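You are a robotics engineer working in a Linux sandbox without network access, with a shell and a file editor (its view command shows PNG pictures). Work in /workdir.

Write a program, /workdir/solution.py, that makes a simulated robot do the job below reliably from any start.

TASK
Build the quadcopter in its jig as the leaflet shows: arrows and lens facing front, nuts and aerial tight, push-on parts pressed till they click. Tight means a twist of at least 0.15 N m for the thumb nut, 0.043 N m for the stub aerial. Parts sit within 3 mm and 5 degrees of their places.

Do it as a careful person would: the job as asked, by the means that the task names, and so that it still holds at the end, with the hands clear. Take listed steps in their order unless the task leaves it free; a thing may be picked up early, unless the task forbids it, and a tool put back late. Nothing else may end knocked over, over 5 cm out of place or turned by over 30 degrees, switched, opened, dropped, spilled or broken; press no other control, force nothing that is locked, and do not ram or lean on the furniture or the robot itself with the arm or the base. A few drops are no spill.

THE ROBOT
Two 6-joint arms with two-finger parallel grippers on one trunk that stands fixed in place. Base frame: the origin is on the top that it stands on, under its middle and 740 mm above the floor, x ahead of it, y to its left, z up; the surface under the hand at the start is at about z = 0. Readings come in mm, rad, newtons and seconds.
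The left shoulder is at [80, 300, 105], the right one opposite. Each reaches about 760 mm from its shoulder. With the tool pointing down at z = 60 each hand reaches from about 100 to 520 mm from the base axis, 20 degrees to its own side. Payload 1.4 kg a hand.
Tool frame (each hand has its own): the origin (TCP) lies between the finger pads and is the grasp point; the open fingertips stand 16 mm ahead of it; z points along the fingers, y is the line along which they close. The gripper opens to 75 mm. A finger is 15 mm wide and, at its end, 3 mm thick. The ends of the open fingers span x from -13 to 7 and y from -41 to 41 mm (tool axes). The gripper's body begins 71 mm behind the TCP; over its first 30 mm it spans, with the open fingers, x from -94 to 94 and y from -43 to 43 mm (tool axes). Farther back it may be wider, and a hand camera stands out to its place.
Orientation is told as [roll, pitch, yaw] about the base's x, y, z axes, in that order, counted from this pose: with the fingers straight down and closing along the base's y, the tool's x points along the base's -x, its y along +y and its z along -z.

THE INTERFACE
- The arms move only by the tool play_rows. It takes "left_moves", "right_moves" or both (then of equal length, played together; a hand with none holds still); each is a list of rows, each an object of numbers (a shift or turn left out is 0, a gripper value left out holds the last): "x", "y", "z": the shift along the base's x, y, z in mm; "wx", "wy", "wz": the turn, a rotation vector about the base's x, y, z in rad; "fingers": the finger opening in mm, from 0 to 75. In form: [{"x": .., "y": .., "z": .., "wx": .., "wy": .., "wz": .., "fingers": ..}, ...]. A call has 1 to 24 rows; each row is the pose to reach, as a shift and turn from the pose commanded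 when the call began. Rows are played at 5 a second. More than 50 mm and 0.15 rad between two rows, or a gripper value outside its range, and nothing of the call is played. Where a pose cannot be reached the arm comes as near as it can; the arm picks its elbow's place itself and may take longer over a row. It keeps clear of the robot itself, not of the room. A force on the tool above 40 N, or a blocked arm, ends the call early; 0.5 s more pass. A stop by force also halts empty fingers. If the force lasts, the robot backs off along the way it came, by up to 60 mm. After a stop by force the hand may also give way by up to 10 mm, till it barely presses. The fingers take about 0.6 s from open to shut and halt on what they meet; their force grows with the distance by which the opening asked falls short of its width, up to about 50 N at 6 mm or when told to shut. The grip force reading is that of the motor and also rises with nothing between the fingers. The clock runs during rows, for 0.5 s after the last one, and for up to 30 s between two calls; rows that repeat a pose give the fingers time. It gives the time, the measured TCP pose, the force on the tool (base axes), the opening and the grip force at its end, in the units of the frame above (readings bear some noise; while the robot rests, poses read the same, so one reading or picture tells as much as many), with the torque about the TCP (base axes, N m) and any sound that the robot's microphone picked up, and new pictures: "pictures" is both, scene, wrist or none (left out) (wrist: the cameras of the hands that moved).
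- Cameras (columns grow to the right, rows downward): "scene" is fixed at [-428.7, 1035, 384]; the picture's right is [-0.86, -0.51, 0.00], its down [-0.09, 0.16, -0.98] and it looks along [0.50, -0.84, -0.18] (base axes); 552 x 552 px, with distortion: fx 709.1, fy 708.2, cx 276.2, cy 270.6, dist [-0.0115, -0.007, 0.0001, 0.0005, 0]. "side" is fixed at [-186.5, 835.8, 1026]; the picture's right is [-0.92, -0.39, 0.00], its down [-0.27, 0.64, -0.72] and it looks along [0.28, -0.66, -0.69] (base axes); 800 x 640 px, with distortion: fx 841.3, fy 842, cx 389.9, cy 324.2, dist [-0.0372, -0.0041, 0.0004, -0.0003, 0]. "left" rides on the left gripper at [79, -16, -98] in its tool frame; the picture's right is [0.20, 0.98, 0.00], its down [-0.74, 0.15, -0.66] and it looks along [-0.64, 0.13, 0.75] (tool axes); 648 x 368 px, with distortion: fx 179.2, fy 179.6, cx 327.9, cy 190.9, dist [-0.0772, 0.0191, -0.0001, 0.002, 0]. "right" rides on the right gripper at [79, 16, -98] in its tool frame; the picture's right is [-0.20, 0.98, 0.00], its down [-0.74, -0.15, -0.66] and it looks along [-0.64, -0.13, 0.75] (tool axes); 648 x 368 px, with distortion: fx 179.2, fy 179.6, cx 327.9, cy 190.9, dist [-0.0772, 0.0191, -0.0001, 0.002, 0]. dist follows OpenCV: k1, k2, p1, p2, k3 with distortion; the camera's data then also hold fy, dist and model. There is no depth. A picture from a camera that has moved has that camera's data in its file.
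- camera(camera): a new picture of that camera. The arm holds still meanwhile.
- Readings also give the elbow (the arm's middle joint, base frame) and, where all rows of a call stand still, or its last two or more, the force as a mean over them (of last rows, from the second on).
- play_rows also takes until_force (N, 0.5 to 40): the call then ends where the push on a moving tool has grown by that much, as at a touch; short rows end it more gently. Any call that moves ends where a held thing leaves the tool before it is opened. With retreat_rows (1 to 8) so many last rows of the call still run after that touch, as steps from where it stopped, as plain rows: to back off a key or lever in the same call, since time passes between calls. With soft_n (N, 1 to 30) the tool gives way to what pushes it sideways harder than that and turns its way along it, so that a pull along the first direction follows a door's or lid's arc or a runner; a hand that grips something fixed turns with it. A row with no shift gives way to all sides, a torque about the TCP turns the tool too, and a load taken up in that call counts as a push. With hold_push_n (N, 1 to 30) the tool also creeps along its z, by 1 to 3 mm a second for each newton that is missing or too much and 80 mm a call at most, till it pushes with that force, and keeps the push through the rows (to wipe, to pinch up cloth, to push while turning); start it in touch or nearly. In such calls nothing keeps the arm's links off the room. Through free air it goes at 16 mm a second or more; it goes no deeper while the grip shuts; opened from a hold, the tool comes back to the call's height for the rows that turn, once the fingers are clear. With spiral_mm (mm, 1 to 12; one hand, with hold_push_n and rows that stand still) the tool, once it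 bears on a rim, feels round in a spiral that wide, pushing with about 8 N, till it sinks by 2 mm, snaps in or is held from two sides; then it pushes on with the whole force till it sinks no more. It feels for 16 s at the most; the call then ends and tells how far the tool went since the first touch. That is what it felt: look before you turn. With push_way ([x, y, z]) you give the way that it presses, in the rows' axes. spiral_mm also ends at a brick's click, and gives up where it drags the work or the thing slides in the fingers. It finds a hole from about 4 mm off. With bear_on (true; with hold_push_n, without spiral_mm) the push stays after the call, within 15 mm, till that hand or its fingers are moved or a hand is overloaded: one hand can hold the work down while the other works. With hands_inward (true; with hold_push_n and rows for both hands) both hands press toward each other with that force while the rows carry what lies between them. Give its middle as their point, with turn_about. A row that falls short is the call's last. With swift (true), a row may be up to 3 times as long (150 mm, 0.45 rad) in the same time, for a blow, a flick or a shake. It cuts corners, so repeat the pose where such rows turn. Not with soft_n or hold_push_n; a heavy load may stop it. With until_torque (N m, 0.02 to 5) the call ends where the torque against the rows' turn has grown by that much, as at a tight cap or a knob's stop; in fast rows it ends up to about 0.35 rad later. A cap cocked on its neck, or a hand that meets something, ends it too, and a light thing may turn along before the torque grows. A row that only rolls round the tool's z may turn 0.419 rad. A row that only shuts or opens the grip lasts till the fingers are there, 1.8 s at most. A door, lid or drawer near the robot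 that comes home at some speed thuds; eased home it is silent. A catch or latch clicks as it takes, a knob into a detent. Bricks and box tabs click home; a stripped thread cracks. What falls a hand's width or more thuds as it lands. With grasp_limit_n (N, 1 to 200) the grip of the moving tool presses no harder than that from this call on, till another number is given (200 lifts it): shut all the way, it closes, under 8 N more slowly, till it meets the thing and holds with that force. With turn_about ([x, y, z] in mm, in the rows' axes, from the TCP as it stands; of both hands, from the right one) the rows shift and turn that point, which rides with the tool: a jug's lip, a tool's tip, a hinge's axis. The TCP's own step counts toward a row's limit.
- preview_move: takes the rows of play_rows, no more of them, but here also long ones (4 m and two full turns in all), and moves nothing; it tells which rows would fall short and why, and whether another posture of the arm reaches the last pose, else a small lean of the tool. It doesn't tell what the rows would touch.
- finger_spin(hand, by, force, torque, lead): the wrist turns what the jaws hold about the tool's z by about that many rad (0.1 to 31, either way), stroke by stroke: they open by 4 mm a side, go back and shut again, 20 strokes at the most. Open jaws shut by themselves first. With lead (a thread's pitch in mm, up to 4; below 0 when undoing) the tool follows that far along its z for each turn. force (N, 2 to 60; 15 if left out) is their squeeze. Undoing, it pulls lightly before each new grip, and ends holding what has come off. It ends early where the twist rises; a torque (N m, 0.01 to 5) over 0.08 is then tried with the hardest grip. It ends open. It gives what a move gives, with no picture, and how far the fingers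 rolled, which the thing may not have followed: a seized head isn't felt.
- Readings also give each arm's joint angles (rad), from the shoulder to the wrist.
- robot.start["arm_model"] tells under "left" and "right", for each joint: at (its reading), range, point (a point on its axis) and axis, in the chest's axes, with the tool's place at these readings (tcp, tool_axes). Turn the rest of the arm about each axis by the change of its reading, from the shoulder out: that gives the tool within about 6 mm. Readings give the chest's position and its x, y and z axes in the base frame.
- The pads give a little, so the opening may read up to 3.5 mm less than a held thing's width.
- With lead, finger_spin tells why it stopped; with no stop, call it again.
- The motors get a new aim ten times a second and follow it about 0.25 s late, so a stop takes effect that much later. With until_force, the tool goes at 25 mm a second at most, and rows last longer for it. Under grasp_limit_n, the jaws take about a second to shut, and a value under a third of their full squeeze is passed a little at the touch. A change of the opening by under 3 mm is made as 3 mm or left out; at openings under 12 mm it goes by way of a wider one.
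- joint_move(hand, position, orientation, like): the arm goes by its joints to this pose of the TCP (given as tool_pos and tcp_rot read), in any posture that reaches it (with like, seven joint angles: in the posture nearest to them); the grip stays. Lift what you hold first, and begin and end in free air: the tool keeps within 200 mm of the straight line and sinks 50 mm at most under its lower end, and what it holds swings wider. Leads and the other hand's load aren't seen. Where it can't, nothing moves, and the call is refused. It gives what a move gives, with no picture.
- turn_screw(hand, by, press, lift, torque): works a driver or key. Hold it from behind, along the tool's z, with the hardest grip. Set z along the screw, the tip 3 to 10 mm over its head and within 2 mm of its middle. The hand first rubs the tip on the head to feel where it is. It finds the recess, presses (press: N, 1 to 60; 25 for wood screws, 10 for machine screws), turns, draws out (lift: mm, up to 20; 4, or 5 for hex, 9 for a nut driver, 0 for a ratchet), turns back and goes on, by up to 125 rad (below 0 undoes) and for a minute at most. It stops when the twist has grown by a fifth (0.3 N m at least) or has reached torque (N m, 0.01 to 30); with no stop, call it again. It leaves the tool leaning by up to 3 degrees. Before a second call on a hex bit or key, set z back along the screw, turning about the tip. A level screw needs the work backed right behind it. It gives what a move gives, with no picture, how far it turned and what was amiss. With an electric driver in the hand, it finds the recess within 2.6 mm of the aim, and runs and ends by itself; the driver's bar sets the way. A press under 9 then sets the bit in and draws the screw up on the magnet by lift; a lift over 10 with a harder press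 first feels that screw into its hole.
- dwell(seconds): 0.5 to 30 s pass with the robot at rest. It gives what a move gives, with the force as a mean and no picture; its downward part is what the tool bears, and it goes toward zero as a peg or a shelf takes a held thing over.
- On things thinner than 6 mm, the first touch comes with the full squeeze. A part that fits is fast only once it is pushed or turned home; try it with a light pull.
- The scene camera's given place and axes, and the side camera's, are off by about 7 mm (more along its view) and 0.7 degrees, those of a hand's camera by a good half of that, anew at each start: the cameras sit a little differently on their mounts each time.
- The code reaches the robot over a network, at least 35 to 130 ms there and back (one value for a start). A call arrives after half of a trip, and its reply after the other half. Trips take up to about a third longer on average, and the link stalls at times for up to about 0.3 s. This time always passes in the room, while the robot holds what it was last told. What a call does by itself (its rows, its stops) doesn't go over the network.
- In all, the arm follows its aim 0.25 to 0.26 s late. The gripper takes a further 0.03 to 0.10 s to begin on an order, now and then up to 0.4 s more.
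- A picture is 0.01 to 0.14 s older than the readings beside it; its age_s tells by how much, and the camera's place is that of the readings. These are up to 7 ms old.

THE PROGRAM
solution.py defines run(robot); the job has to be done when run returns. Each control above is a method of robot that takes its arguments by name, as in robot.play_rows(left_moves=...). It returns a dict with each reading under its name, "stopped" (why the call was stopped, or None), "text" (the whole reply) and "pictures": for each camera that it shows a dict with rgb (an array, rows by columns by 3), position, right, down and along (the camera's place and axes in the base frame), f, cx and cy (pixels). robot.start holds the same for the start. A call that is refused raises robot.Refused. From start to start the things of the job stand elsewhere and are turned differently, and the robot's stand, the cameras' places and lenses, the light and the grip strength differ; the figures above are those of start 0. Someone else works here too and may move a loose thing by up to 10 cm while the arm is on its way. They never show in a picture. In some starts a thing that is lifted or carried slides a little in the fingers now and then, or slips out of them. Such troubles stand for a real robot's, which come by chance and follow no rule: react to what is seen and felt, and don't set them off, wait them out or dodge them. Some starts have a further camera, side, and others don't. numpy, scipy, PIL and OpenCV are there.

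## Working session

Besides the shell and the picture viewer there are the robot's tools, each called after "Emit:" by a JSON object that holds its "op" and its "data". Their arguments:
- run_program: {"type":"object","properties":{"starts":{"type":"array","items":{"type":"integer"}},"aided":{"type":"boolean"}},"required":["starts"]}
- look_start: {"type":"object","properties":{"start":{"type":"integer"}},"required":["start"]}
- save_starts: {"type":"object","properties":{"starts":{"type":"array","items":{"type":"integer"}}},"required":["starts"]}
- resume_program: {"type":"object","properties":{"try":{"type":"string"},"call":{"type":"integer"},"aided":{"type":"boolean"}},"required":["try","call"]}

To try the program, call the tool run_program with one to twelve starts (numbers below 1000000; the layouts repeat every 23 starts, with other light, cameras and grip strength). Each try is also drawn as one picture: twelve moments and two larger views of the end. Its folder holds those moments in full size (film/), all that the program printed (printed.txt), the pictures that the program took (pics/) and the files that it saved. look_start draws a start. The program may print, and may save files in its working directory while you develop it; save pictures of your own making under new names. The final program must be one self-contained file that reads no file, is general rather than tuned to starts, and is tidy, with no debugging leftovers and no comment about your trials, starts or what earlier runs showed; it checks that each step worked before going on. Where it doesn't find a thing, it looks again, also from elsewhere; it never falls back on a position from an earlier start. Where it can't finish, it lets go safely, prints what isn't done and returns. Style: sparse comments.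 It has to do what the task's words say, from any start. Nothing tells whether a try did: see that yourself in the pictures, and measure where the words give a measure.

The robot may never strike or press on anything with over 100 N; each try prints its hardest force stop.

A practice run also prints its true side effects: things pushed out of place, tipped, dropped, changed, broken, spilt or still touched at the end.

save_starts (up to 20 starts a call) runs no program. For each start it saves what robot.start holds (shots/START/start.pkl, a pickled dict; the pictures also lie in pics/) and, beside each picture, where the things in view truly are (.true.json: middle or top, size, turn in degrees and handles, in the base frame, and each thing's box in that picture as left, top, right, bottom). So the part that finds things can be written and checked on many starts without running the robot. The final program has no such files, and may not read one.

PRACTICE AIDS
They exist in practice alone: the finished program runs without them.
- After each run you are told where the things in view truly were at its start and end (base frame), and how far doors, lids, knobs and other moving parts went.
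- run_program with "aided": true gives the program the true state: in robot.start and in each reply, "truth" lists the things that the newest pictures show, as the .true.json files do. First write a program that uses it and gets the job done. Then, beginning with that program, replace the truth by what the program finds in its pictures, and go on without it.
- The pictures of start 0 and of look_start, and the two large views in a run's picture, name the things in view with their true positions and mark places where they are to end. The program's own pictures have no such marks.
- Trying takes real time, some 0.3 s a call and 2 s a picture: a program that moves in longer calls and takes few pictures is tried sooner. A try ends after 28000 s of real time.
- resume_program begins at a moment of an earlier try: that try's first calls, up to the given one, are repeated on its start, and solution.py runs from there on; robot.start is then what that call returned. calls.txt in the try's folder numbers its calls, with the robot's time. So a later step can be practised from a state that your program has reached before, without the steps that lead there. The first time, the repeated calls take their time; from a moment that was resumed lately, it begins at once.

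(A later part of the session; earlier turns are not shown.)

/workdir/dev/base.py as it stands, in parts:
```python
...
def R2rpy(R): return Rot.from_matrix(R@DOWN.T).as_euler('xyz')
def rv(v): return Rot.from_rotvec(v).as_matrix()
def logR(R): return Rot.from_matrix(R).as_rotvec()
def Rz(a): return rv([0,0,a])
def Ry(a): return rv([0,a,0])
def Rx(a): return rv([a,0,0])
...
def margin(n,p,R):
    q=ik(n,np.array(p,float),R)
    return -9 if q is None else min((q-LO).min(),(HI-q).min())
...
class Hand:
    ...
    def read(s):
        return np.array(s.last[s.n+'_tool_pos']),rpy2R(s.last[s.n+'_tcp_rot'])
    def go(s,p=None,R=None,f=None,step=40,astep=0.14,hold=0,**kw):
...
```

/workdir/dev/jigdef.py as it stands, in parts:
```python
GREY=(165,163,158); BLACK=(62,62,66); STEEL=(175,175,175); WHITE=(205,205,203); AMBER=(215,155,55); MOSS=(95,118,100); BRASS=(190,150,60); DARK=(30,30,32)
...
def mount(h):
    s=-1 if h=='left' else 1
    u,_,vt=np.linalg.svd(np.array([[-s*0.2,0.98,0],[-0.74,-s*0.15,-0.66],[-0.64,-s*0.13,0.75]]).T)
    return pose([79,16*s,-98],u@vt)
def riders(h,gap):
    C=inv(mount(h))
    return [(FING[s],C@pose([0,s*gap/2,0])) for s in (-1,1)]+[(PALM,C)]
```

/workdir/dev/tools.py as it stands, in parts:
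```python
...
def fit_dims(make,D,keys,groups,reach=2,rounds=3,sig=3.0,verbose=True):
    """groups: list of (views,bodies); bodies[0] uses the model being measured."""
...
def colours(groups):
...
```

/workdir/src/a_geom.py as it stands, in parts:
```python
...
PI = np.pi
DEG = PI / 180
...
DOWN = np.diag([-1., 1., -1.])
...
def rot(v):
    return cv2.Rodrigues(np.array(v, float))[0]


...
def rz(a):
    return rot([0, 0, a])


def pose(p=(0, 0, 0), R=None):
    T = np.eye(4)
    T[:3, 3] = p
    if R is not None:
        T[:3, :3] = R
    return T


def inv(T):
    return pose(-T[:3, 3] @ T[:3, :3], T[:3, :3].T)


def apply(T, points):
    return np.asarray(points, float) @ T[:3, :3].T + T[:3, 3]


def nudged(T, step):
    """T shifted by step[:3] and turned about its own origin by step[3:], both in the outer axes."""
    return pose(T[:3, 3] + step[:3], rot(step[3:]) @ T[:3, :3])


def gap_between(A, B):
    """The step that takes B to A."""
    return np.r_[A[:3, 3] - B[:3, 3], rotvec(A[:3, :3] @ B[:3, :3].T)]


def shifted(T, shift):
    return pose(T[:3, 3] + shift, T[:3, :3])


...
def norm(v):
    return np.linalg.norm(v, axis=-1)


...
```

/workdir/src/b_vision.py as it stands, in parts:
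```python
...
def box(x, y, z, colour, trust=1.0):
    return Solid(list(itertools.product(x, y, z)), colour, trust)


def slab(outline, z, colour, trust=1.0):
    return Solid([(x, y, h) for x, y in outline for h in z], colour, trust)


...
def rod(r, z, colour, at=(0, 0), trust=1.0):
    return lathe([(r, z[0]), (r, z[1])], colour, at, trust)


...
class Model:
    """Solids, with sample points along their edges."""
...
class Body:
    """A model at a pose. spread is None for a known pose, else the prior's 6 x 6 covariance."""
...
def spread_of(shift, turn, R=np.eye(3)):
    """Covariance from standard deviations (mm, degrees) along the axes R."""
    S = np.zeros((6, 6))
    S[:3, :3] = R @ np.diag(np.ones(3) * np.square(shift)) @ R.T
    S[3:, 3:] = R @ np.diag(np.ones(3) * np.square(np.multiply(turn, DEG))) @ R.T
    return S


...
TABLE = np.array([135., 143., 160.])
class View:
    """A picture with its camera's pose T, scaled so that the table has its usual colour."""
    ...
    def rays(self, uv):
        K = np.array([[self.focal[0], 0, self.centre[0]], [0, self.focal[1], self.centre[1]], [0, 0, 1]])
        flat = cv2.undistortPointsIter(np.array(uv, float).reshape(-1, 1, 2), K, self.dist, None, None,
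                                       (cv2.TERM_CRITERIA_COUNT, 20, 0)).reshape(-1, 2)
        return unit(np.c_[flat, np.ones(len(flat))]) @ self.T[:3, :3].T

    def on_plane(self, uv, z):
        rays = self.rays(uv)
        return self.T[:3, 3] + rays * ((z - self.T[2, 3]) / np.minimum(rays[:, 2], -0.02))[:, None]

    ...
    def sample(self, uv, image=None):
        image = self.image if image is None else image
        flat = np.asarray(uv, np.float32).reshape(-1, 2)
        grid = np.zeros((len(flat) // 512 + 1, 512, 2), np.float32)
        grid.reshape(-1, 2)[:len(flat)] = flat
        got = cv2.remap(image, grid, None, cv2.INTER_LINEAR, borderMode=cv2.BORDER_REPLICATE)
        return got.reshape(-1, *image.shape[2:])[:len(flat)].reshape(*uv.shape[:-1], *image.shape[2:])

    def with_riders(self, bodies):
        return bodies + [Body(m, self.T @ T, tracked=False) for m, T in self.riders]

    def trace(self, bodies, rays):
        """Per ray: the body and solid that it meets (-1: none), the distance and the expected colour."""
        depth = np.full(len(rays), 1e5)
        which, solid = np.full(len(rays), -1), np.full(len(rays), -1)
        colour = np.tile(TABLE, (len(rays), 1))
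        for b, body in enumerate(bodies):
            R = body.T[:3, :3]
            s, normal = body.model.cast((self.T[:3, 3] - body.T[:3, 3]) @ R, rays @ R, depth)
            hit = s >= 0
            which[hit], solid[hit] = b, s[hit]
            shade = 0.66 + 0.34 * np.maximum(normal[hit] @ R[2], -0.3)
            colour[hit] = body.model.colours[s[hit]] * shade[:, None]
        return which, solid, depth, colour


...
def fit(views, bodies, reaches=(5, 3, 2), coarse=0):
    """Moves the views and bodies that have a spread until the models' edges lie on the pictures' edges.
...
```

View /workdir/pics/a.png

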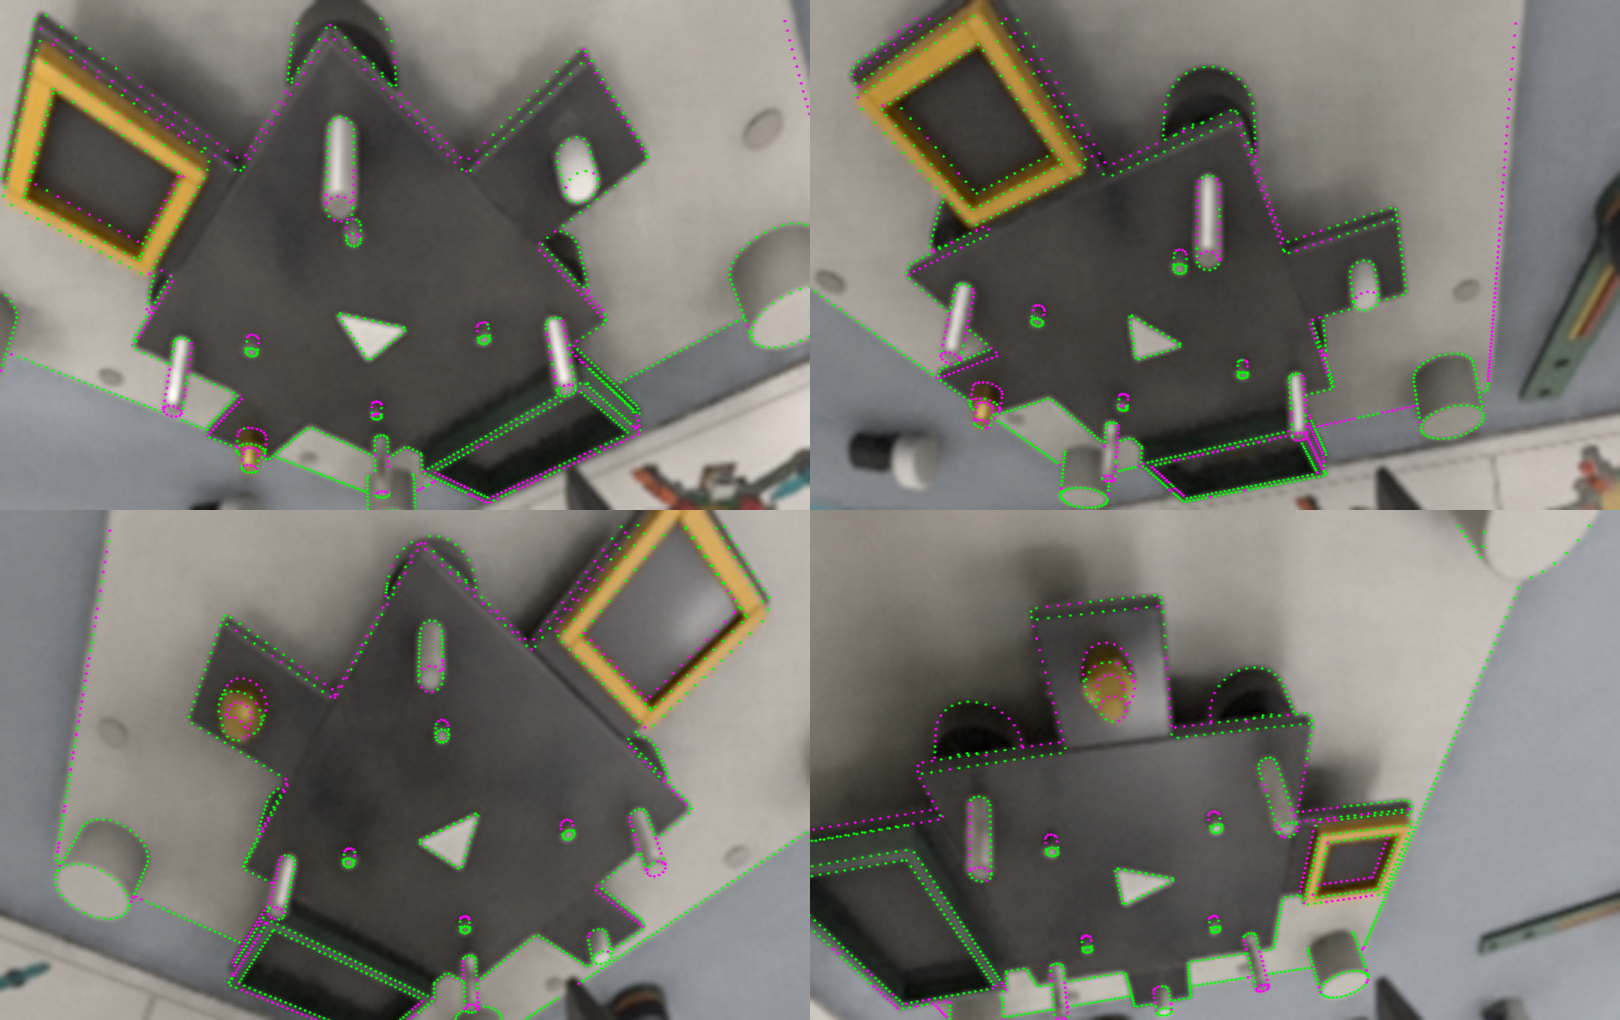

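```bash
cd /workdir; sed -i 's/shade = 0.66 + 0.34 \* np.maximum(normal\[hit\] @ R\[2\], -0.3)/shade = 0.58 + 0.42 * np.maximum(normal[hit] @ R[2], -0.3)/' src/b_vision.py
python3 - <<'EOF'
s=open('/workdir/dev/jigdef.py').read()
a=s.index('GREY='); b=s.index('GRIP=')
new='''GREY=(178,175,170); BLACK=(62,62,64); STEEL=(190,190,190); WHITE=(205,205,203); AMBER=(200,150,65); MOSS=(68,84,74); BRASS=(170,135,60); DARK=(30,30,32)
JD=dict(bx=97.5,by=97.5,b0=0,bz=6,post=80,postr=10.8,postz=28,px=43.8,pz0=24.5,pz=28,stud=34,studr=2.2,studz=49,pin=21,pinr=1.5,pinz=32.5,
 ar0=7,ar1=-9.8,arw=7.8,cx0=-76.5,cx1=-49.5,cy=14.4,cw=3,cz=33,ctx=-77.5,cty=15.4,tx0=50.7,tx1=87.4,ty=31.6,tw=2.8,tz=36,ttx=89,tty=32,
 ax=60,aw=11.6,ae=69.7,ahex=5,ahz=31,asr=2.4,asz=40,gx=60,gr=2.9,gz=39,bolty=87,boltx=42,boltr=3.8,foot=34,footr=10,footz=12,legr=6,
 cz0=23,cz1=27,tz0=23,tz1=27,az0=23,az1=27,gz0=23,gz1=27)
def frame(x0,x1,y,w,z,col):
    return [box((x0,x0+w),(-y,y),z,col),box((x1-w,x1),(-y,y),z,col),box((x0+w,x1-w),(-y,-y+w),z,col),box((x0+w,x1-w),(y-w,y),z,col)]
def mkjig(D):
    d=type('D',(),D); pz=(d.pz0,d.pz)
    S=[box((-d.bx,d.bx),(-d.by,d.by),(d.b0,d.bz),GREY),box((-d.px,d.px),(-d.px,d.px),pz,BLACK),
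       slab([(d.ar0,-d.arw),(d.ar0,d.arw),(d.ar1,0)],(d.pz,d.pz+0.2),WHITE),
       box((d.ctx,-d.px),(-d.cty,d.cty),(d.cz0,d.cz1),BLACK),box((d.px,d.ttx),(-d.tty,d.tty),(d.tz0,d.tz1),BLACK),
       box((-d.aw,d.aw),(-d.ae,-d.px),(d.az0,d.az1),BLACK),box((-d.aw,d.aw),(d.px,d.ae),(d.gz0,d.gz1),BLACK),
       rod(d.ahex,(d.az1,d.ahz),BRASS,(0,-d.ax)),rod(d.asr,(d.ahz,d.asz),BRASS,(0,-d.ax)),rod(d.gr,(d.gz1,d.gz),STEEL,(0,d.gx))]
    S+=frame(d.cx0,d.cx1,d.cy,d.cw,(d.cz1,d.cz),AMBER)+frame(d.tx0,d.tx1,d.ty,d.tw,(d.tz1,d.tz),MOSS)
    for a,b in itertools.product((-1,1),(-1,1)):
        S+=[rod(d.postr,(d.bz,d.postz),GREY,(a*d.post,b*d.post)),rod(d.studr,(d.pz,d.studz),STEEL,(a*d.stud,b*d.stud)),
            rod(d.pinr,(d.pz,d.pinz),STEEL,(a*d.pin,b*d.pin)),rod(d.footr,(d.bz,d.footz),DARK,(a*d.foot,b*d.foot),0.3),
            rod(d.legr,(d.footz,d.pz0),DARK,(a*d.foot,b*d.foot),0.3)]
    return S
'''
open('/workdir/dev/jigdef.py','w').write(s[:a]+new+s[b:])
EOF
cat > dev/t.py <<'EOF'
for f in ['src/a_geom.py','src/b_vision.py','dev/tools.py','dev/jigdef.py']: exec(open(f).read())
L=[e for e in pickle.load(open('runs/005_start0/log.pkl','rb')) if e['tag']=='jig']
M=Model(mkjig(JD))
J=pose([381,-81,0],rz(-0.04))
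groups=[]
_,Ts=pickle.load(open('dev/jigT.pkl','rb'))
for e,T in zip(L,Ts):
    v=View(e['pic']); v.riders=riders(e['hand'],75)
    g=np.stack(np.meshgrid(np.arange(5,640,6),np.arange(5,360,6)),-1).reshape(-1,2)
    P=v.on_plane(g,0); m=(P[:,0]<520)&(P[:,0]>50)&(abs(P[:,1])<400)&(v.trace(v.with_riders([Body(M,J)]),v.rays(g))[0]<0)&(v.rays(g)[:,2]<-0.3)
    tab=np.median(v.sample(g[m]),0); v.image=v.raw*np.float32(TABLE/tab)
    b=[Body(M,J)]; best=None
    starts=[shifted(T,[0,0,6])] if e['hand']=='right' else []
    starts+=[nudged(v.told,np.r_[0,0,0,0,0,a]) for a in (0,-0.06,0.06)]
    for T0 in starts:
        v.T=T0; v.spread=spread_of(10,4)
        fit([v],b,(7,5,3,2),coarse=24 if T0 is not starts[0] or e['hand']=='left' else 0)
        if best is None or b[0].support>best[0]: best=(b[0].support,v.T)
        if best[0]>0.55: break
    v.T=best[1]; b[0].support=best[0]; groups.append(([v],b))
    print('%.2f'%best[0],tab.round(),end=' ')
good=[g for g in groups if g[1][0].support>0.45]
D=dict(JD)
keys=[k for k in D if k not in ('post','bz','bolty','boltx','boltr')]
fit_dims(mkjig,D,keys,good,reach=3,rounds=4)
fit_dims(mkjig,D,keys,good,reach=2,rounds=4)
pickle.dump((D,[g[0][0].T for g in groups]),open('dev/jigT2.pkl','wb'))
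colours(good)
for e,(v,b) in zip(L,groups):
    v=v[0]; d=gap_between(v.T@inv(mount(e['hand'])),v.told@inv(mount(e['hand'])))
    print(e['hand'][0],'%.2f'%b[0].support,np.array(e[e['hand']+'_joint angles'])[[0,1,3,4,5,6]],d[:3].round(1),(d[3:]/DEG).round(1))
EOF
python3 dev/t.py
```

```text
0.65 [129. 131. 135.] 0.60 [141. 144. 148.] 0.60 [118. 121. 124.] 0.59 [116. 116. 117.] 0.63 [128. 128. 127.] 0.62 [117. 118. 120.] 0.58 [108. 110. 113.] 0.62 [108. 111. 116.] 0.71 [119. 122. 127.] 0.62 [106. 109. 114.] 0.64 [115. 119. 124.] 0.61 [116. 118. 123.] 0.62 [112. 117. 121.] 0.62 [125. 129. 134.] 0.64 [116. 120. 124.] 0.55 [125. 128. 133.] 0.61 [146. 150. 156.] 0.65 [136. 140. 145.] 0.59 [139. 142. 147.] 0.63 [131. 134. 139.] 0.60 [135. 138. 143.] 0.57 [130. 133. 139.] 0.63 [130. 132. 137.] 0.70 [121. 122. 122.] 0.63 [120. 120. 116.] 0.65 [130. 132. 136.] 0.37 [136. 141. 147.] 0.40 [133. 137. 144.] 0.66 [135. 139. 145.] 0.65 [129. 134. 139.] 0.19 [133. 137. 144.] 0.20 [128. 131. 136.] 0.14 [139. 142. 147.] 0.16 [151. 154. 152.] 0.28 [137. 140. 144.] 0.47 [131. 133. 136.] 0.19 [130. 130. 129.] 0.37 [152. 156. 162.] 0.21 [153. 158. 165.] round 0 support 0.625 maxstep 2.25
round 1 support 0.674 maxstep 0.95
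round 2 support 0.676 maxstep 0.80
round 3 support 0.682 maxstep 1.11
bx=97.43, by=97.44, b0=1.55(0.7), postr=10.74, postz=28.02, px=43.77, pz0=24.61, pz=28.13, stud=34.04, studr=2.19, studz=48.91, pin=20.99, pinr=1.40, pinz=32.70, ar0=6.93, ar1=-9.60(0.2), arw=7.72, cx0=-76.43, cx1=-49.48, cy=14.44, cw=2.98, cz=33.21, ctx=-77.68, cty=15.82, tx0=50.70, tx1=87.26, ty=31.66, tw=2.81, tz=35.96, ttx=90.41(0.2), tty=31.94, ax=60.04, aw=11.77, ae=69.63, ahex=4.58, ahz=34.51, asr=2.51, asz=40.66(0.2), gx=60.03, gr=2.88, gz=38.05, foot=34.07, footr=9.97, footz=10.65(0.3), legr=5.47(0.2), cz0=25.43, cz1=28.87, tz0=25.36(0.3), tz1=23.38, az0=25.12, az1=28.01, gz0=25.17, gz1=27.89
round 0 support 0.696 maxstep 1.37
round 1 support 0.702 maxstep 1.01
round 2 support 0.704 maxstep 0.35
round 3 support 0.704 maxstep 0.09
bx=97.43, by=97.44, b0=5.12(0.3), postr=10.75, postz=28.03, px=43.68, pz0=24.48, pz=28.13, stud=34.04, studr=2.26, studz=48.82, pin=20.97, pinr=1.46, pinz=32.74, ar0=6.94, ar1=-9.54(0.2), arw=7.72, cx0=-76.42, cx1=-49.46, cy=14.44, cw=3.00, cz=33.22, ctx=-77.64, cty=15.79, tx0=50.71, tx1=87.47, ty=31.68, tw=2.89, tz=35.92, ttx=89.62(0.2), tty=32.30, ax=60.03, aw=11.77, ae=69.65, ahex=4.62, ahz=34.51, asr=2.74, asz=40.21(0.2), gx=60.02, gr=2.88, gz=38.06, foot=34.06, footr=9.98, footz=9.99(0.3), legr=5.38(0.3), cz0=25.33, cz1=28.90, tz0=28.06(0.2), tz1=24.68(0.2), az0=25.16, az1=27.97, gz0=25.20, gz1=27.86
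((30, 30, 32), 'side') 78 [21. 20. 20.] [ 4. 47.]
((30, 30, 32), 'top') 60 [30. 29. 28.] [18. 45.]
((62, 62, 64), 'side') 94 [50. 49. 49.] [35. 63.]
((62, 62, 64), 'top') 145 [51. 51. 52.] [39. 67.]
((68, 84, 74), 'side') 108 [26. 32. 29.] [15. 62.]
((68, 84, 74), 'top') 101 [57. 66. 63.] [49. 83.]
((170, 135, 60), 'side') 56 [87. 69. 28.] [ 27. 148.]
((170, 135, 60), 'top') 47 [126. 101.  50.] [ 68. 123.]
((178, 175, 170), 'side') 89 [97. 96. 94.] [ 75. 118.]
((178, 175, 170), 'top') 121 [182. 180. 183.] [144. 205.]
((190, 190, 190), 'side') 217 [108. 106. 107.] [ 62. 195.]
((190, 190, 190), 'top') 141 [136. 135. 136.] [107. 213.]
((200, 150, 65), 'side') 104 [98. 71. 28.] [41. 95.]
((200, 150, 65), 'top') 112 [189. 148.  72.] [111. 161.]
((205, 205, 203), 'top') 29 [199. 201. 205.] [171. 244.]
r 0.73 [0.58 0.24 1.67 0.97 1.91 1.71] [-6.3 -2.6 -0.5] [-2.4 -1.1 -0.4]
r 0.69 [0.65 0.23 1.69 1.07 1.99 1.66] [-6.1 -0.9 -0. ] [-2.4 -1.2 -0.2]
r 0.68 [0.75 0.49 1.37 1.35 2.2  1.71] [-4.3 -0.1  0.8] [-2.1 -0.9 -0.1]
r 0.70 [0.72 0.6  1.16 1.38 2.11 1.52] [-4.5 -0.2  0.8] [-2.1 -0.9  0.1]
r 0.73 [0.66 0.48 1.37 1.2  2.03 1.29] [-4.5 -1.3  0.2] [-2.1 -1.   0.1]
r 0.71 [0.68 0.33 1.57 1.01 2.02 1.12] [-4.7 -2.1  0.3] [-2.3 -1.3 -0.3]
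r 0.67 [0.82 0.58 1.25 1.24 2.23 1.21] [-2.8 -1.1  1.2] [-2.2 -1.  -0.1]
r 0.70 [0.73 0.4  1.47 1.02 2.02 0.9 ] [-3.9 -1.3  0.7] [-2.2 -1.3 -0.2]
r 0.78 [0.52 0.68 1.03 1.35 1.6  0.59] [-2.5 -2.6 -1. ] [-1.5 -1.5  0.2]
r 0.70 [0.75 0.23 1.79 0.74 2.17 0.64] [-4.7 -2.2  1.7] [-2.4 -1.  -0.6]
r 0.72 [0.8  0.37 1.54 0.93 2.07 0.58] [-1.9 -1.2  1.4] [-2.2 -1.3 -0.4]
r 0.67 [ 0.53 -0.08  2.2   0.22  1.35  0.12] [-2.8 -1.2 -1.8] [-2.  -2.3 -1.3]
r 0.69 [0.54 0.37 1.49 0.96 1.67 0.04] [-2.9 -3.1  0.6] [-1.6 -1.5 -0.3]
r 0.68 [ 0.61  0.25  1.67  0.79  1.65 -0.03] [-2.  -2.5  0.3] [-1.8 -1.6 -0.5]
r 0.71 [ 0.58  0.4   1.47  0.96  1.55 -0.2 ] [-1.8 -1.1 -0.2] [-1.5 -1.8 -0.1]
r 0.65 [ 0.59 -0.05  2.18  0.27  1.43 -0.25] [-1.8 -1.5 -0.4] [-2.  -2.2 -1.4]
r 0.69 [ 0.52  0.37  1.5   0.99  1.29 -0.54] [-1.2 -0.5 -0.9] [-1.2 -1.9 -0.2]
r 0.71 [ 0.66  0.44  1.39  1.06  1.59 -0.55] [-0.2 -0.7  0.5] [-1.2 -1.4 -0.2]
r 0.66 [ 0.46  0.42  1.43  1.19  1.04 -0.95] [-0.8  0.7 -2.1] [-0.9 -2.1 -0.1]
r 0.69 [ 0.71  0.32  1.58  1.    1.53 -0.78] [-0.2  1.7  0.1] [-1.3 -1.5 -0.1]
r 0.67 [ 0.46  0.4   1.48  1.21  1.02 -1.22] [-1.1  1.5 -1.7] [-0.8 -1.9  0. ]
r 0.65 [ 0.44  0.28  1.71  0.81  1.03 -1.2 ] [-1.6 -0.1 -1.2] [-1.3 -1.9 -0.4]
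r 0.71 [ 0.41  0.33  1.57  1.13  0.98 -1.48] [-2.1  1.2 -1.8] [-0.9 -1.8 -0.1]
r 0.75 [ 0.75  0.27  1.66  1.09  1.52 -1.33] [-1.3  4.4  0.4] [-1.2 -1.2  0.2]
r 0.73 [ 0.39  0.45  1.4   1.44  1.   -1.88] [-1.5  2.4 -1.7] [-0.6 -1.8  0.4]
r 0.68 [ 0.58  0.29  1.6   1.01  1.24 -1.71] [-1.1  1.  -0.9] [-1.3 -1.5 -0.2]
l 0.37 [ 0.78  0.77  0.91  1.35  1.05 -1.55] [  2.3   6.4 -10.1] [ 2.9  0.3 -3.1]
l 0.40 [ 0.94  0.58  1.22  0.93  1.47 -1.1 ] [ 5.4  7.3 -9. ] [ 4.6  0.  -3. ]
l 0.74 [ 0.81  0.91  0.64  1.37  1.18 -0.98] [  1.8  10.1 -11.5] [ 4.1  0.7 -3.6]
l 0.73 [ 0.8   0.85  0.74  1.25  1.22 -0.72] [ 2.9  9.  -9.7] [ 3.7  0.3 -3.5]
l 0.19 [ 0.82  0.42  1.65  0.35  1.23 -0.34] [ 13.3   2.7 -14.8] [5.3 1.4 2.9]
l 0.20 [ 0.75  0.39  1.68  0.3   1.39 -0.18] [  4.5   4.  -13.7] [ 4.4  1.8 -1.5]
l 0.14 [0.94 0.38 1.68 0.34 1.83 0.15] [ 4.  10.2 -8.6] [4.2 3.2 2.6]
l 0.16 [0.98 0.55 1.37 0.7  2.13 0.47] [ 1.2  7.5 -4.7] [5.4 2.8 4.6]
l 0.28 [0.9  0.69 1.06 0.96 1.86 0.65] [-1.2  4.8 -7.1] [ 6.8  1.3 -0.1]
l 0.79 [0.83 0.68 1.07 1.03 1.75 0.86] [-0.3 13.  -9.8] [ 4.4  0.8 -3.4]
l 0.19 [1.01 0.62 1.21 0.96 2.18 1.22] [-0.7  5.9 -7.9] [4.9 0.9 2.2]
l 0.37 [0.81 0.7  0.99 1.2  1.77 1.42] [-3.2  8.8 -8.9] [ 5.2  0.6 -2.7]
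l 0.21 [0.89 0.73 0.93 1.31 1.94 1.75] [-2.9  1.5  6. ] [ 3.7 -1.2 -3.1]
```

```bash
cd /workdir; cat > dev/kin0.py <<'EOF'
BASE={'left':np.array([60.,300,0]),'right':np.array([60.,-300,0])}
def ik(n,T):
    p,R=T[:3,3],T[:3,:3]
    W=p-44*R[:,0]-166.3*R[:,2]-BASE[n]
    a1=np.arctan2(W[1],W[0])
    ph,b,c=Rotation.from_matrix(rz(-a1)@R@DOWN).as_euler('YXZ')
    u=np.hypot(W[0],W[1])+74*np.sin(ph)-20; v=W[2]+74*np.cos(ph)-105
    d=np.hypot(u,v); l1,l2=264.,np.hypot(245,60)
    a2=np.arctan2(u,v)-np.arccos((l1*l1+d*d-l2*l2)/(2*l1*d))
    a3=np.pi-np.arccos((l1*l1+l2*l2-d*d)/(2*l1*l2))+np.arctan2(60,245)
    return np.array([a1,a2,a3,ph+np.pi-a2-a3,np.pi/2-b,-c])
def chain(n,q):
    T=pose(BASE[n]); out=[]
    for shift,axis,a in [((0,0,0),(0,0,1),q[0]),((20,0,105),(0,1,0),q[1]),((0,0,264),(0,1,0),q[2]-PI/2),((245,0,60),(0,1,0),q[3]-PI/2),((0,0,-74),(-1,0,0),q[4]-PI/2),((0,0,0),(0,0,-1),q[5])]:
        T=T@pose(shift,rot(np.array(axis)*a)); out.append((T,T[:3,:3]@axis))
    return T@pose((-44,0,-166.3),DOWN),out
MASS=[(0,(0,0,0)),(1.47,(0,0,130)),(0.98,(120,0,55)),(0.47,(45,0,-55)),(0.4,(0,0,-5)),(0.75,(-5,0,-75))]
def torques(n,q):
    T,out=chain(n,q); cs=[apply(o[0],c) for o,(m,c) in zip(out,MASS)]
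    return np.array([sum(np.cross(cs[k]-out[j][0][:3,3],[0,0,-9.81e-3*MASS[k][0]])@out[j][1] for k in range(j,6)) for j in range(6)])
EOF
cat > dev/t2.py <<'EOF'
for f in ['src/a_geom.py','src/b_vision.py','dev/tools.py','dev/jigdef.py','dev/kin0.py']: exec(open(f).read())
from scipy.optimize import least_squares
L=[e for e in pickle.load(open('runs/005_start0/log.pkl','rb')) if e['tag']=='jig']
for h in ['left','right']:
    Cs=[inv(pose(e[h+'_tool_pos'],Rotation.from_euler('xyz',e[h+'_tcp_rot']).as_matrix()@DOWN))@View(e['pic']).told for e in L if e['hand']==h]
    print(np.mean([c[:3,3] for c in Cs],0),np.std([c[:3,3] for c in Cs],0),Rotation.from_matrix([c[:3,:3] for c in Cs]).mean().as_rotvec().round(4).tolist())
D,Ts=pickle.load(open('dev/jigT2.pkl','rb'))
data=[]
for e,T in zip(L,Ts):
    if e['hand']!='right': continue
    q=ik('right',View(e['pic']).told@inv(mount('right'))); data.append((q,torques('right',q),T))
def res(x,pr):
    r=[]
    for q,tau,T in data:
        C=nudged(pose(BASE['right']),x[18:24])@pose(-BASE['right'])@chain('right',q+x[:6]+x[6:12]*tau)[0]@nudged(mount('right'),x[12:18])
        d=gap_between(T,C); r+=list(d[:3]/0.3)+list(d[3:]/DEG/0.1)
    return np.r_[r,x/pr]
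for name,pr in [('off+mount+base',[0.05]*6+[1e-6]*6+[4]*3+[0.01]*3+[10,10,4,1e-5,1e-5,0.05]),('off+flex+mount+base',[0.05]*6+[0.02]*6+[4]*3+[0.01]*3+[10,10,4,1e-5,1e-5,0.05]),('all',[0.05]*6+[0.02]*6+[4]*3+[0.03]*3+[10,10,10,0.02,0.02,0.05])]:
    pr=np.array(pr); s=least_squares(res,np.zeros(24),args=(pr,),x_scale=pr); x=s.x
    r=s.fun[:-24].reshape(-1,6)*[.3,.3,.3,.1,.1,.1]; sd=np.sqrt(np.diag(np.linalg.inv(s.jac.T@s.jac)))
    print(name,'rms',r.std(0)); print(' off',x[:6]/DEG,sd[:6]/DEG,'\n flex',x[6:12]/DEG,sd[6:12]/DEG,'\n mount',x[12:15],x[15:18]/DEG,sd[12:15],'base',x[18:21],x[21:]/DEG)
print(np.c_[r,[d[1] for d in data]])
EOF
python3 dev/t2.py
```

```text
[ 78.24 -16.5  -97.93] [0.37 0.49 0.24] [-0.5995, -0.4875, 1.3028]
[ 78.69  16.36 -98.24] [0.24 0.36 0.19] [-0.515, -0.6317, 1.6894]
off+mount+base rms [0.45 0.43 0.44 0.11 0.1  0.09]
 off [-0.9  -0.12  0.96 -1.11  1.86 -2.16] [2.03 0.07 0.17 0.17 0.02 0.54] 
 flex [ 0. -0.  0.  0. -0.  0.] [0. 0. 0. 0. 0. 0.] 
 mount [ 0.   -1.38 -0.83] [-0.19 -0.36 -0.03] [0.19 1.16 0.27] base [-13.03  15.33   1.31] [-0.  -0.  -0.9]
off+flex+mount+base rms [0.39 0.4  0.43 0.1  0.09 0.09]
 off [-0.9  -0.46 -0.57 -0.47  1.85 -2.16] [2.03 0.25 0.51 0.24 0.02 0.54] 
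 flex [-0.    0.04  0.14  0.26  0.09  0.3 ] [1.15 0.02 0.08 0.1  0.16 1.08] 
 mount [-0.05 -1.37 -0.62] [-0.19 -0.41 -0.03] [0.2  1.16 0.35] base [-13.18  15.26  -1.83] [-0.  -0.  -0.9]
all rms [0.37 0.4  0.28 0.06 0.08 0.1 ]
 off [-0.93  0.08 -0.11 -0.47  1.45 -2.01] [2.03 0.34 0.52 0.25 0.06 1.15] 
 flex [0.   0.03 0.07 0.38 0.58 0.51] [1.15 0.02 0.08 0.11 0.26 1.09] 
 mount [ 0.03 -1.58 -0.11] [-0.19 -0.45 -0.1 ] [0.33 2.48 0.42] base [-11.02  14.85  -1.99] [-0.01 -0.76 -0.93]
[[ 0.29 -0.91  0.33  0.06 -0.   -0.06  0.    7.88  5.88  0.63 -0.15 -0.01]
 [-0.   -0.26 -0.14 -0.04 -0.08 -0.06  0.    7.65  5.7   0.45 -0.2  -0.01]
 [ 0.51 -0.27 -0.16  0.07 -0.05 -0.11  0.    9.42  5.36  0.1  -0.3  -0.  ]
 [-0.88  0.74  0.22  0.05 -0.01  0.08  0.   10.31  5.45  0.21 -0.26  0.  ]
 [-0.14  0.23 -0.29  0.05  0.05  0.04  0.    9.57  5.6   0.34 -0.22  0.  ]
 [-0.14 -0.12 -0.35 -0.04 -0.08 -0.07  0.    8.58  5.82  0.57 -0.21 -0.  ]
 [-0.13 -0.24 -0.1  -0.01  0.04 -0.02  0.   10.29  5.56  0.3  -0.32  0.01]
 [-0.8   0.39  0.12 -0.    0.06  0.06  0.    9.2   5.84  0.58 -0.22  0.  ]
 [-0.05  0.42  0.34  0.02  0.03  0.05  0.   10.95  5.52  0.31  0.   -0.  ]
 [ 0.18 -0.35  0.   -0.02  0.1  -0.09  0.    7.86  5.94  0.75 -0.28  0.01]
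 [ 0.43  0.19  0.1  -0.05  0.03 -0.1   0.    9.    5.89  0.64 -0.24  0.01]
 [-0.24  0.18  0.16 -0.1  -0.19  0.11  0.    5.69  6.37  1.29  0.09 -0.01]
 [ 0.23 -0.46  0.14  0.13 -0.05 -0.12  0.    9.07  5.94  0.68 -0.05  0.  ]
 [ 0.39 -0.36  0.12 -0.01  0.01 -0.13  0.    8.24  6.09  0.84 -0.04  0.  ]
 [-0.39  0.52 -0.18 -0.   -0.12  0.06  0.    9.27  5.93  0.67  0.    0.  ]
 [ 0.15  0.19  0.08 -0.09 -0.2  -0.24  0.    5.87  6.32  1.25  0.05  0.  ]
 [-0.17  0.21  0.23  0.01 -0.08  0.1   0.    8.98  5.88  0.62  0.14 -0.  ]
 [ 0.24 -0.47 -0.08  0.14  0.07 -0.15  0.    9.52  5.84  0.58 -0.03  0.01]
 [-0.05  0.04  0.48 -0.05 -0.03  0.12  0.    9.14  5.6   0.34  0.26 -0.01]
 [ 0.01  0.17 -0.08 -0.08  0.05 -0.05  0.    8.52  5.84  0.59 -0.    0.01]
 [-0.05  0.12  0.37 -0.02  0.    0.11  0.    8.86  5.54  0.28  0.27 -0.  ]
 [-0.03  0.12  0.05 -0.07  0.02  0.08  0.    8.31  5.93  0.71  0.25  0.  ]
 [-0.21  0.01 -0.37  0.04  0.06  0.07  0.    8.42  5.63  0.37  0.28  0.  ]
 [-0.31  0.5  -0.01 -0.07  0.09  0.04  0.    7.93  5.64  0.4  -0.01  0.  ]
 [ 0.89  0.23 -0.1   0.08 -0.06  0.11  0.    9.01  5.24 -0.02  0.28  0.  ]
 [ 0.27 -0.81 -0.87 -0.01  0.12 -0.1   0.    8.3   5.85  0.59  0.15  0.01]]
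```

```bash
cd /workdir; cat > dev/e1.py <<'EOF'
LOG=[]
def snap(H,tag,r):
    p=r['pictures'][H.n]
    LOG.append(dict(tag=tag,hand=H.n,pic=p,**{k:v for k,v in r.items() if k.startswith(('left_','right_'))}))
def orbit(G,c,tag,n,rng,zmin=50):
    c=np.array(c,float)
    a0=np.arctan2(*(c-BASE[G.n])[1::-1])
    ys=np.linspace(-1.9,1.9,n)+a0
    if abs(R2rpy(G.R)[2]-ys[0])>abs(R2rpy(G.R)[2]-ys[-1]): ys=ys[::-1]
    for i,yaw in enumerate(ys):
        for k in range(600):
            pt=rng.uniform(0.45,0.75) if i%2 else rng.uniform(-0.3,0.15); ro=rng.uniform(-0.3,0.3)
            R=Rz(yaw)@Ry(-pt)@Rx(ro)@DOWN
            d=R@np.array([-0.64+0.74*0.62,rng.uniform(-0.3,0.3),0.75+0.66*0.62]); d/=np.linalg.norm(d)
            cp=c-d*(75+k*0.15)
            p=cp-R@[79,0,-98]
            pts=p+np.array([[0,45,16],[0,-45,16],[-94,65,-43],[-94,-65,-43],[96,0,-90],[-140,0,-165],[0,70,-45],[0,-70,-45]])@R.T
            lf=np.where((pts[:,1]>-330)&(pts[:,1]<140),(pts-[537,0,0])@[-0.847,0,0.531],99)
            if pts[:,2].min()>zmin and lf.min()>25 and pts[:,1].min()>-560 and np.hypot(pts[:,0],pts[:,1]).min()>90 and margin(G.n,p,R)>0.08 and min(margin(G.n,G.p+(p-G.p)*s,rv(logR(R@G.R.T)*s)@G.R) for s in np.linspace(0.1,1,8))>0.03: break
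        else:
            print('none',G.n,tag,round(yaw,1)); continue
        r=G.go(p,R,hold=2,pictures='wrist'); snap(G,tag,r)
def run(robot):
    L=Hand(robot,'left');H=Hand(robot,'right')
    M=[]
    H.go([350,-150,100],DOWN,hold=3)
    for ax in range(3):
        for s in [1]*8+[-1]*16+[1]*8:
            p=H.p.copy(); p[ax]+=s
            r=H.go(p); M.append((ax,H.p.copy(),r['right_tool_pos'],r['right_tcp_rot'],r['right_force'],r['time_s']))
    for i in range(3):
        r=robot.dwell(seconds=3); M.append((3,H.p.copy(),r['right_tool_pos'],r['right_tcp_rot'],r['right_force'],r['time_s']))
    pickle.dump(M,open('steps.pkl','wb'))
    rng=np.random.default_rng(1)
    for tag,c in [('puck',[421,-238,12]),('prop',[472,-350,9]),('fc',[548,-389,5]),('dome',[246,-215,25]),('board',[108,-134,10])]:
        H.go([H.p[0],H.p[1],max(H.p[2],95)])
        orbit(H,c,tag,7,rng,60 if tag in('dome','board') else 45)
        H.go([330,-300,100],Ry(-0.1)@DOWN)
    for tag,c in [('aerial',[364,319,7]),('battery',[489,198,13]),('arm',[396,188,10]),('nut',[295,269,10]),('cam',[160,114,12])]:
        orbit(L,c,tag,7,rng,55)
        L.go([330,280,110],Ry(-0.1)@DOWN)
    pickle.dump(LOG,open('log.pkl','wb'))
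EOF
cat dev/base.py dev/e1.py > solution.py
```

```text
(no output)
```

Emit:
{"op": "run_program", "data": {"starts": [0]}}

```text
start 0: the program ran to its end; ended at 295 s after 177 calls; force stops 0; side effects: none; picture: runs/006_start0/film.png
truly, at the start (base frame, mm): motor arm middle [304.0, 113.0, 14.0], turned -177.0 degrees; motor arm middle [166.0, 13.0, 14.0], turned -161.0 degrees; motor arm middle [453.0, 48.0, 14.0], turned 169.0 degrees; motor arm middle [396.0, 188.0, 14.0], turned 98.0 degrees; power board middle [108.0, -134.0, 10.0], turned -150.0 degrees; small battery middle [489.0, 198.0, 13.0], turned 88.0 degrees; thumb nut middle [342.0, 157.0, 10.0], turned -91.0 degrees; thumb nut middle [250.0, 210.0, 10.0], turned -90.0 degrees; thumb nut middle [295.0, 269.0, 10.0], turned -129.0 degrees; thumb nut middle [238.0, 267.0, 10.0], turned -121.0 degrees; flight controller middle [548.0, -389.0, 5.0], turned 136.0 degrees; dome cover middle [246.0, -215.0, 20.0], turned -71.0 degrees; nose camera middle [160.0, 114.0, 12.0], turned 71.0 degrees; stub aerial middle [364.0, 319.0, 7.0], turned -75.0 degrees; positioning puck middle [421.0, -238.0, 12.0], turned -117.0 degrees; teal propeller middle [472.0, -350.0, 9.0], turned -137.0 degrees
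truly, at the end (base frame, mm): motor arm middle [304.0, 113.0, 14.0], turned -177.0 degrees; motor arm middle [166.0, 13.0, 14.0], turned -161.0 degrees; motor arm middle [453.0, 48.0, 14.0], turned 169.0 degrees; motor arm middle [396.0, 188.0, 14.0], turned 98.0 degrees; power board middle [108.0, -134.0, 10.0], turned -150.0 degrees; small battery middle [489.0, 198.0, 13.0], turned 88.0 degrees; thumb nut middle [342.0, 157.0, 10.0], turned -91.0 degrees; thumb nut middle [250.0, 210.0, 10.0], turned -90.0 degrees; thumb nut middle [295.0, 269.0, 10.0], turned -129.0 degrees; thumb nut middle [238.0, 267.0, 10.0], turned -121.0 degrees; flight controller middle [548.0, -389.0, 5.0], turned 136.0 degrees; dome cover middle [246.0, -215.0, 20.0], turned -71.0 degrees; nose camera middle [160.0, 114.0, 12.0], turned 71.0 degrees; stub aerial middle [364.0, 319.0, 7.0], turned -75.0 degrees; positioning puck middle [421.0, -238.0, 12.0], turned -117.0 degrees; teal propeller middle [472.0, -350.0, 9.0], turned -137.0 degrees
ft_elbow: [193.9, 299.0, 342.9]
right_tool_pos: [124.7, -129.0, 76.5]
right_tcp_rot: [0.079, -0.738, 0.848]
right_force: [0.7, 0.4, -1.9]
right_torque: [0.02, 0.03, 0.05]
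right_finger_gap: 74.9
right_finger_force: 0.1
right_joint angles: [1.36, -0.942, 0.0, 2.655, 0.726, 1.834, 0.384]
right_elbow: [19.0, -489.2, 259.9]
right hand out of reach, approached as far as the arm can: row 7 (row 7: the arm would meet the robot's body; short by 1.0 mm and 0.07 rad)
right joints allow a turn about the tool's z of: [1.745, 0.0]
chest position: [-0.0, 0.0, 105.0]
chest axes: [[1.0, 0.0, 0.0], [0.0, 1.0, 0.0], [0.0, 0.0, 1.0]]
none right board 1.9
STOP time_s: 186.9
left_tool_pos: [398.5, 297.0, 109.8]
left_tcp_rot: [-0.004, 0.014, 0.0]
left_force: [-0.7, -0.4, -0.2]
left_torque: [-0.02, 0.02, 0.03]
left_finger_gap: 74.9
left_finger_force: 0.1
left_joint angles: [0.007, 0.445, 0.0, 1.34, 1.37, 1.566, 0.007]
left_elbow: [193.9, 299.0, 342.9]
right_tool_pos: [125.0, -129.4, 76.0]
right_tcp_rot: [0.077, -0.735, 0.848]
right_force: [-0.2, 0.1, 0.2]
right_torque: [0.01, -0.06, 0.0]
right_finger_gap: 74.9
right_finger_force: 0.0
right_joint angles: [1.356, -0.939, 0.0, 2.655, 0.728, 1.833, 0.384]
right_elbow: [19.0, -489.1, 260.8]
right hand out of reach, approached as far as the arm can: row 1 (row 1: the arm would meet the robot's body; short by 5.0 mm and 0.14 rad)
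right joints allow a turn about the tool's z of: [1.745, 0.0]
chest position: [-0.0, 0.0, 105.0]
chest axes: [[1.0, 0.0, 0.0], [0.0, 1.0, 0.0], [0.0, 0.0, 1.0]]
none right board 3.2
STOP time_s: 190.6
left_tool_pos: [398.5, 297.1, 109.8]
left_tcp_rot: [-0.004, 0.014, 0.0]
left_force: [-0.1, 0.1, 0.0]
left_torque: [-0.05, 0.02, -0.02]
left_finger_gap: 74.9
left_finger_force: 0.2
left_joint angles: [0.007, 0.445, 0.0, 1.34, 1.37, 1.566, 0.007]
left_elbow: [193.9, 299.0, 342.9]
right_tool_pos: [314.1, -253.8, 93.6]
right_tcp_rot: [-0.585, -0.565, -0.674]
right_force: [-0.8, -1.3, -0.8]
right_torque: [0.05, 0.02, 0.04]
right_finger_gap: 74.9
right_finger_force: 0.0
right_joint angles: [0.463, 0.305, 0.0, 1.726, 1.529, 2.262, 1.464]
right_elbow: [149.1, -256.0, 357.1]
right hand out of reach, approached as far as the arm can: row 15 (row 15: joint 4 at its end (1 is at the shoulder); short by 8.0 mm and 0.07 rad)
right joints allow a turn about the tool's z of: [0.524, -3.665]
chest position: [-0.0, 0.0, 105.0]
chest axes: [[1.0, 0.0, 0.0], [0.0, 1.0, 0.0], [0.0, 0.0, 1.0]]
none left battery -0.9
none left cam -3.0
```

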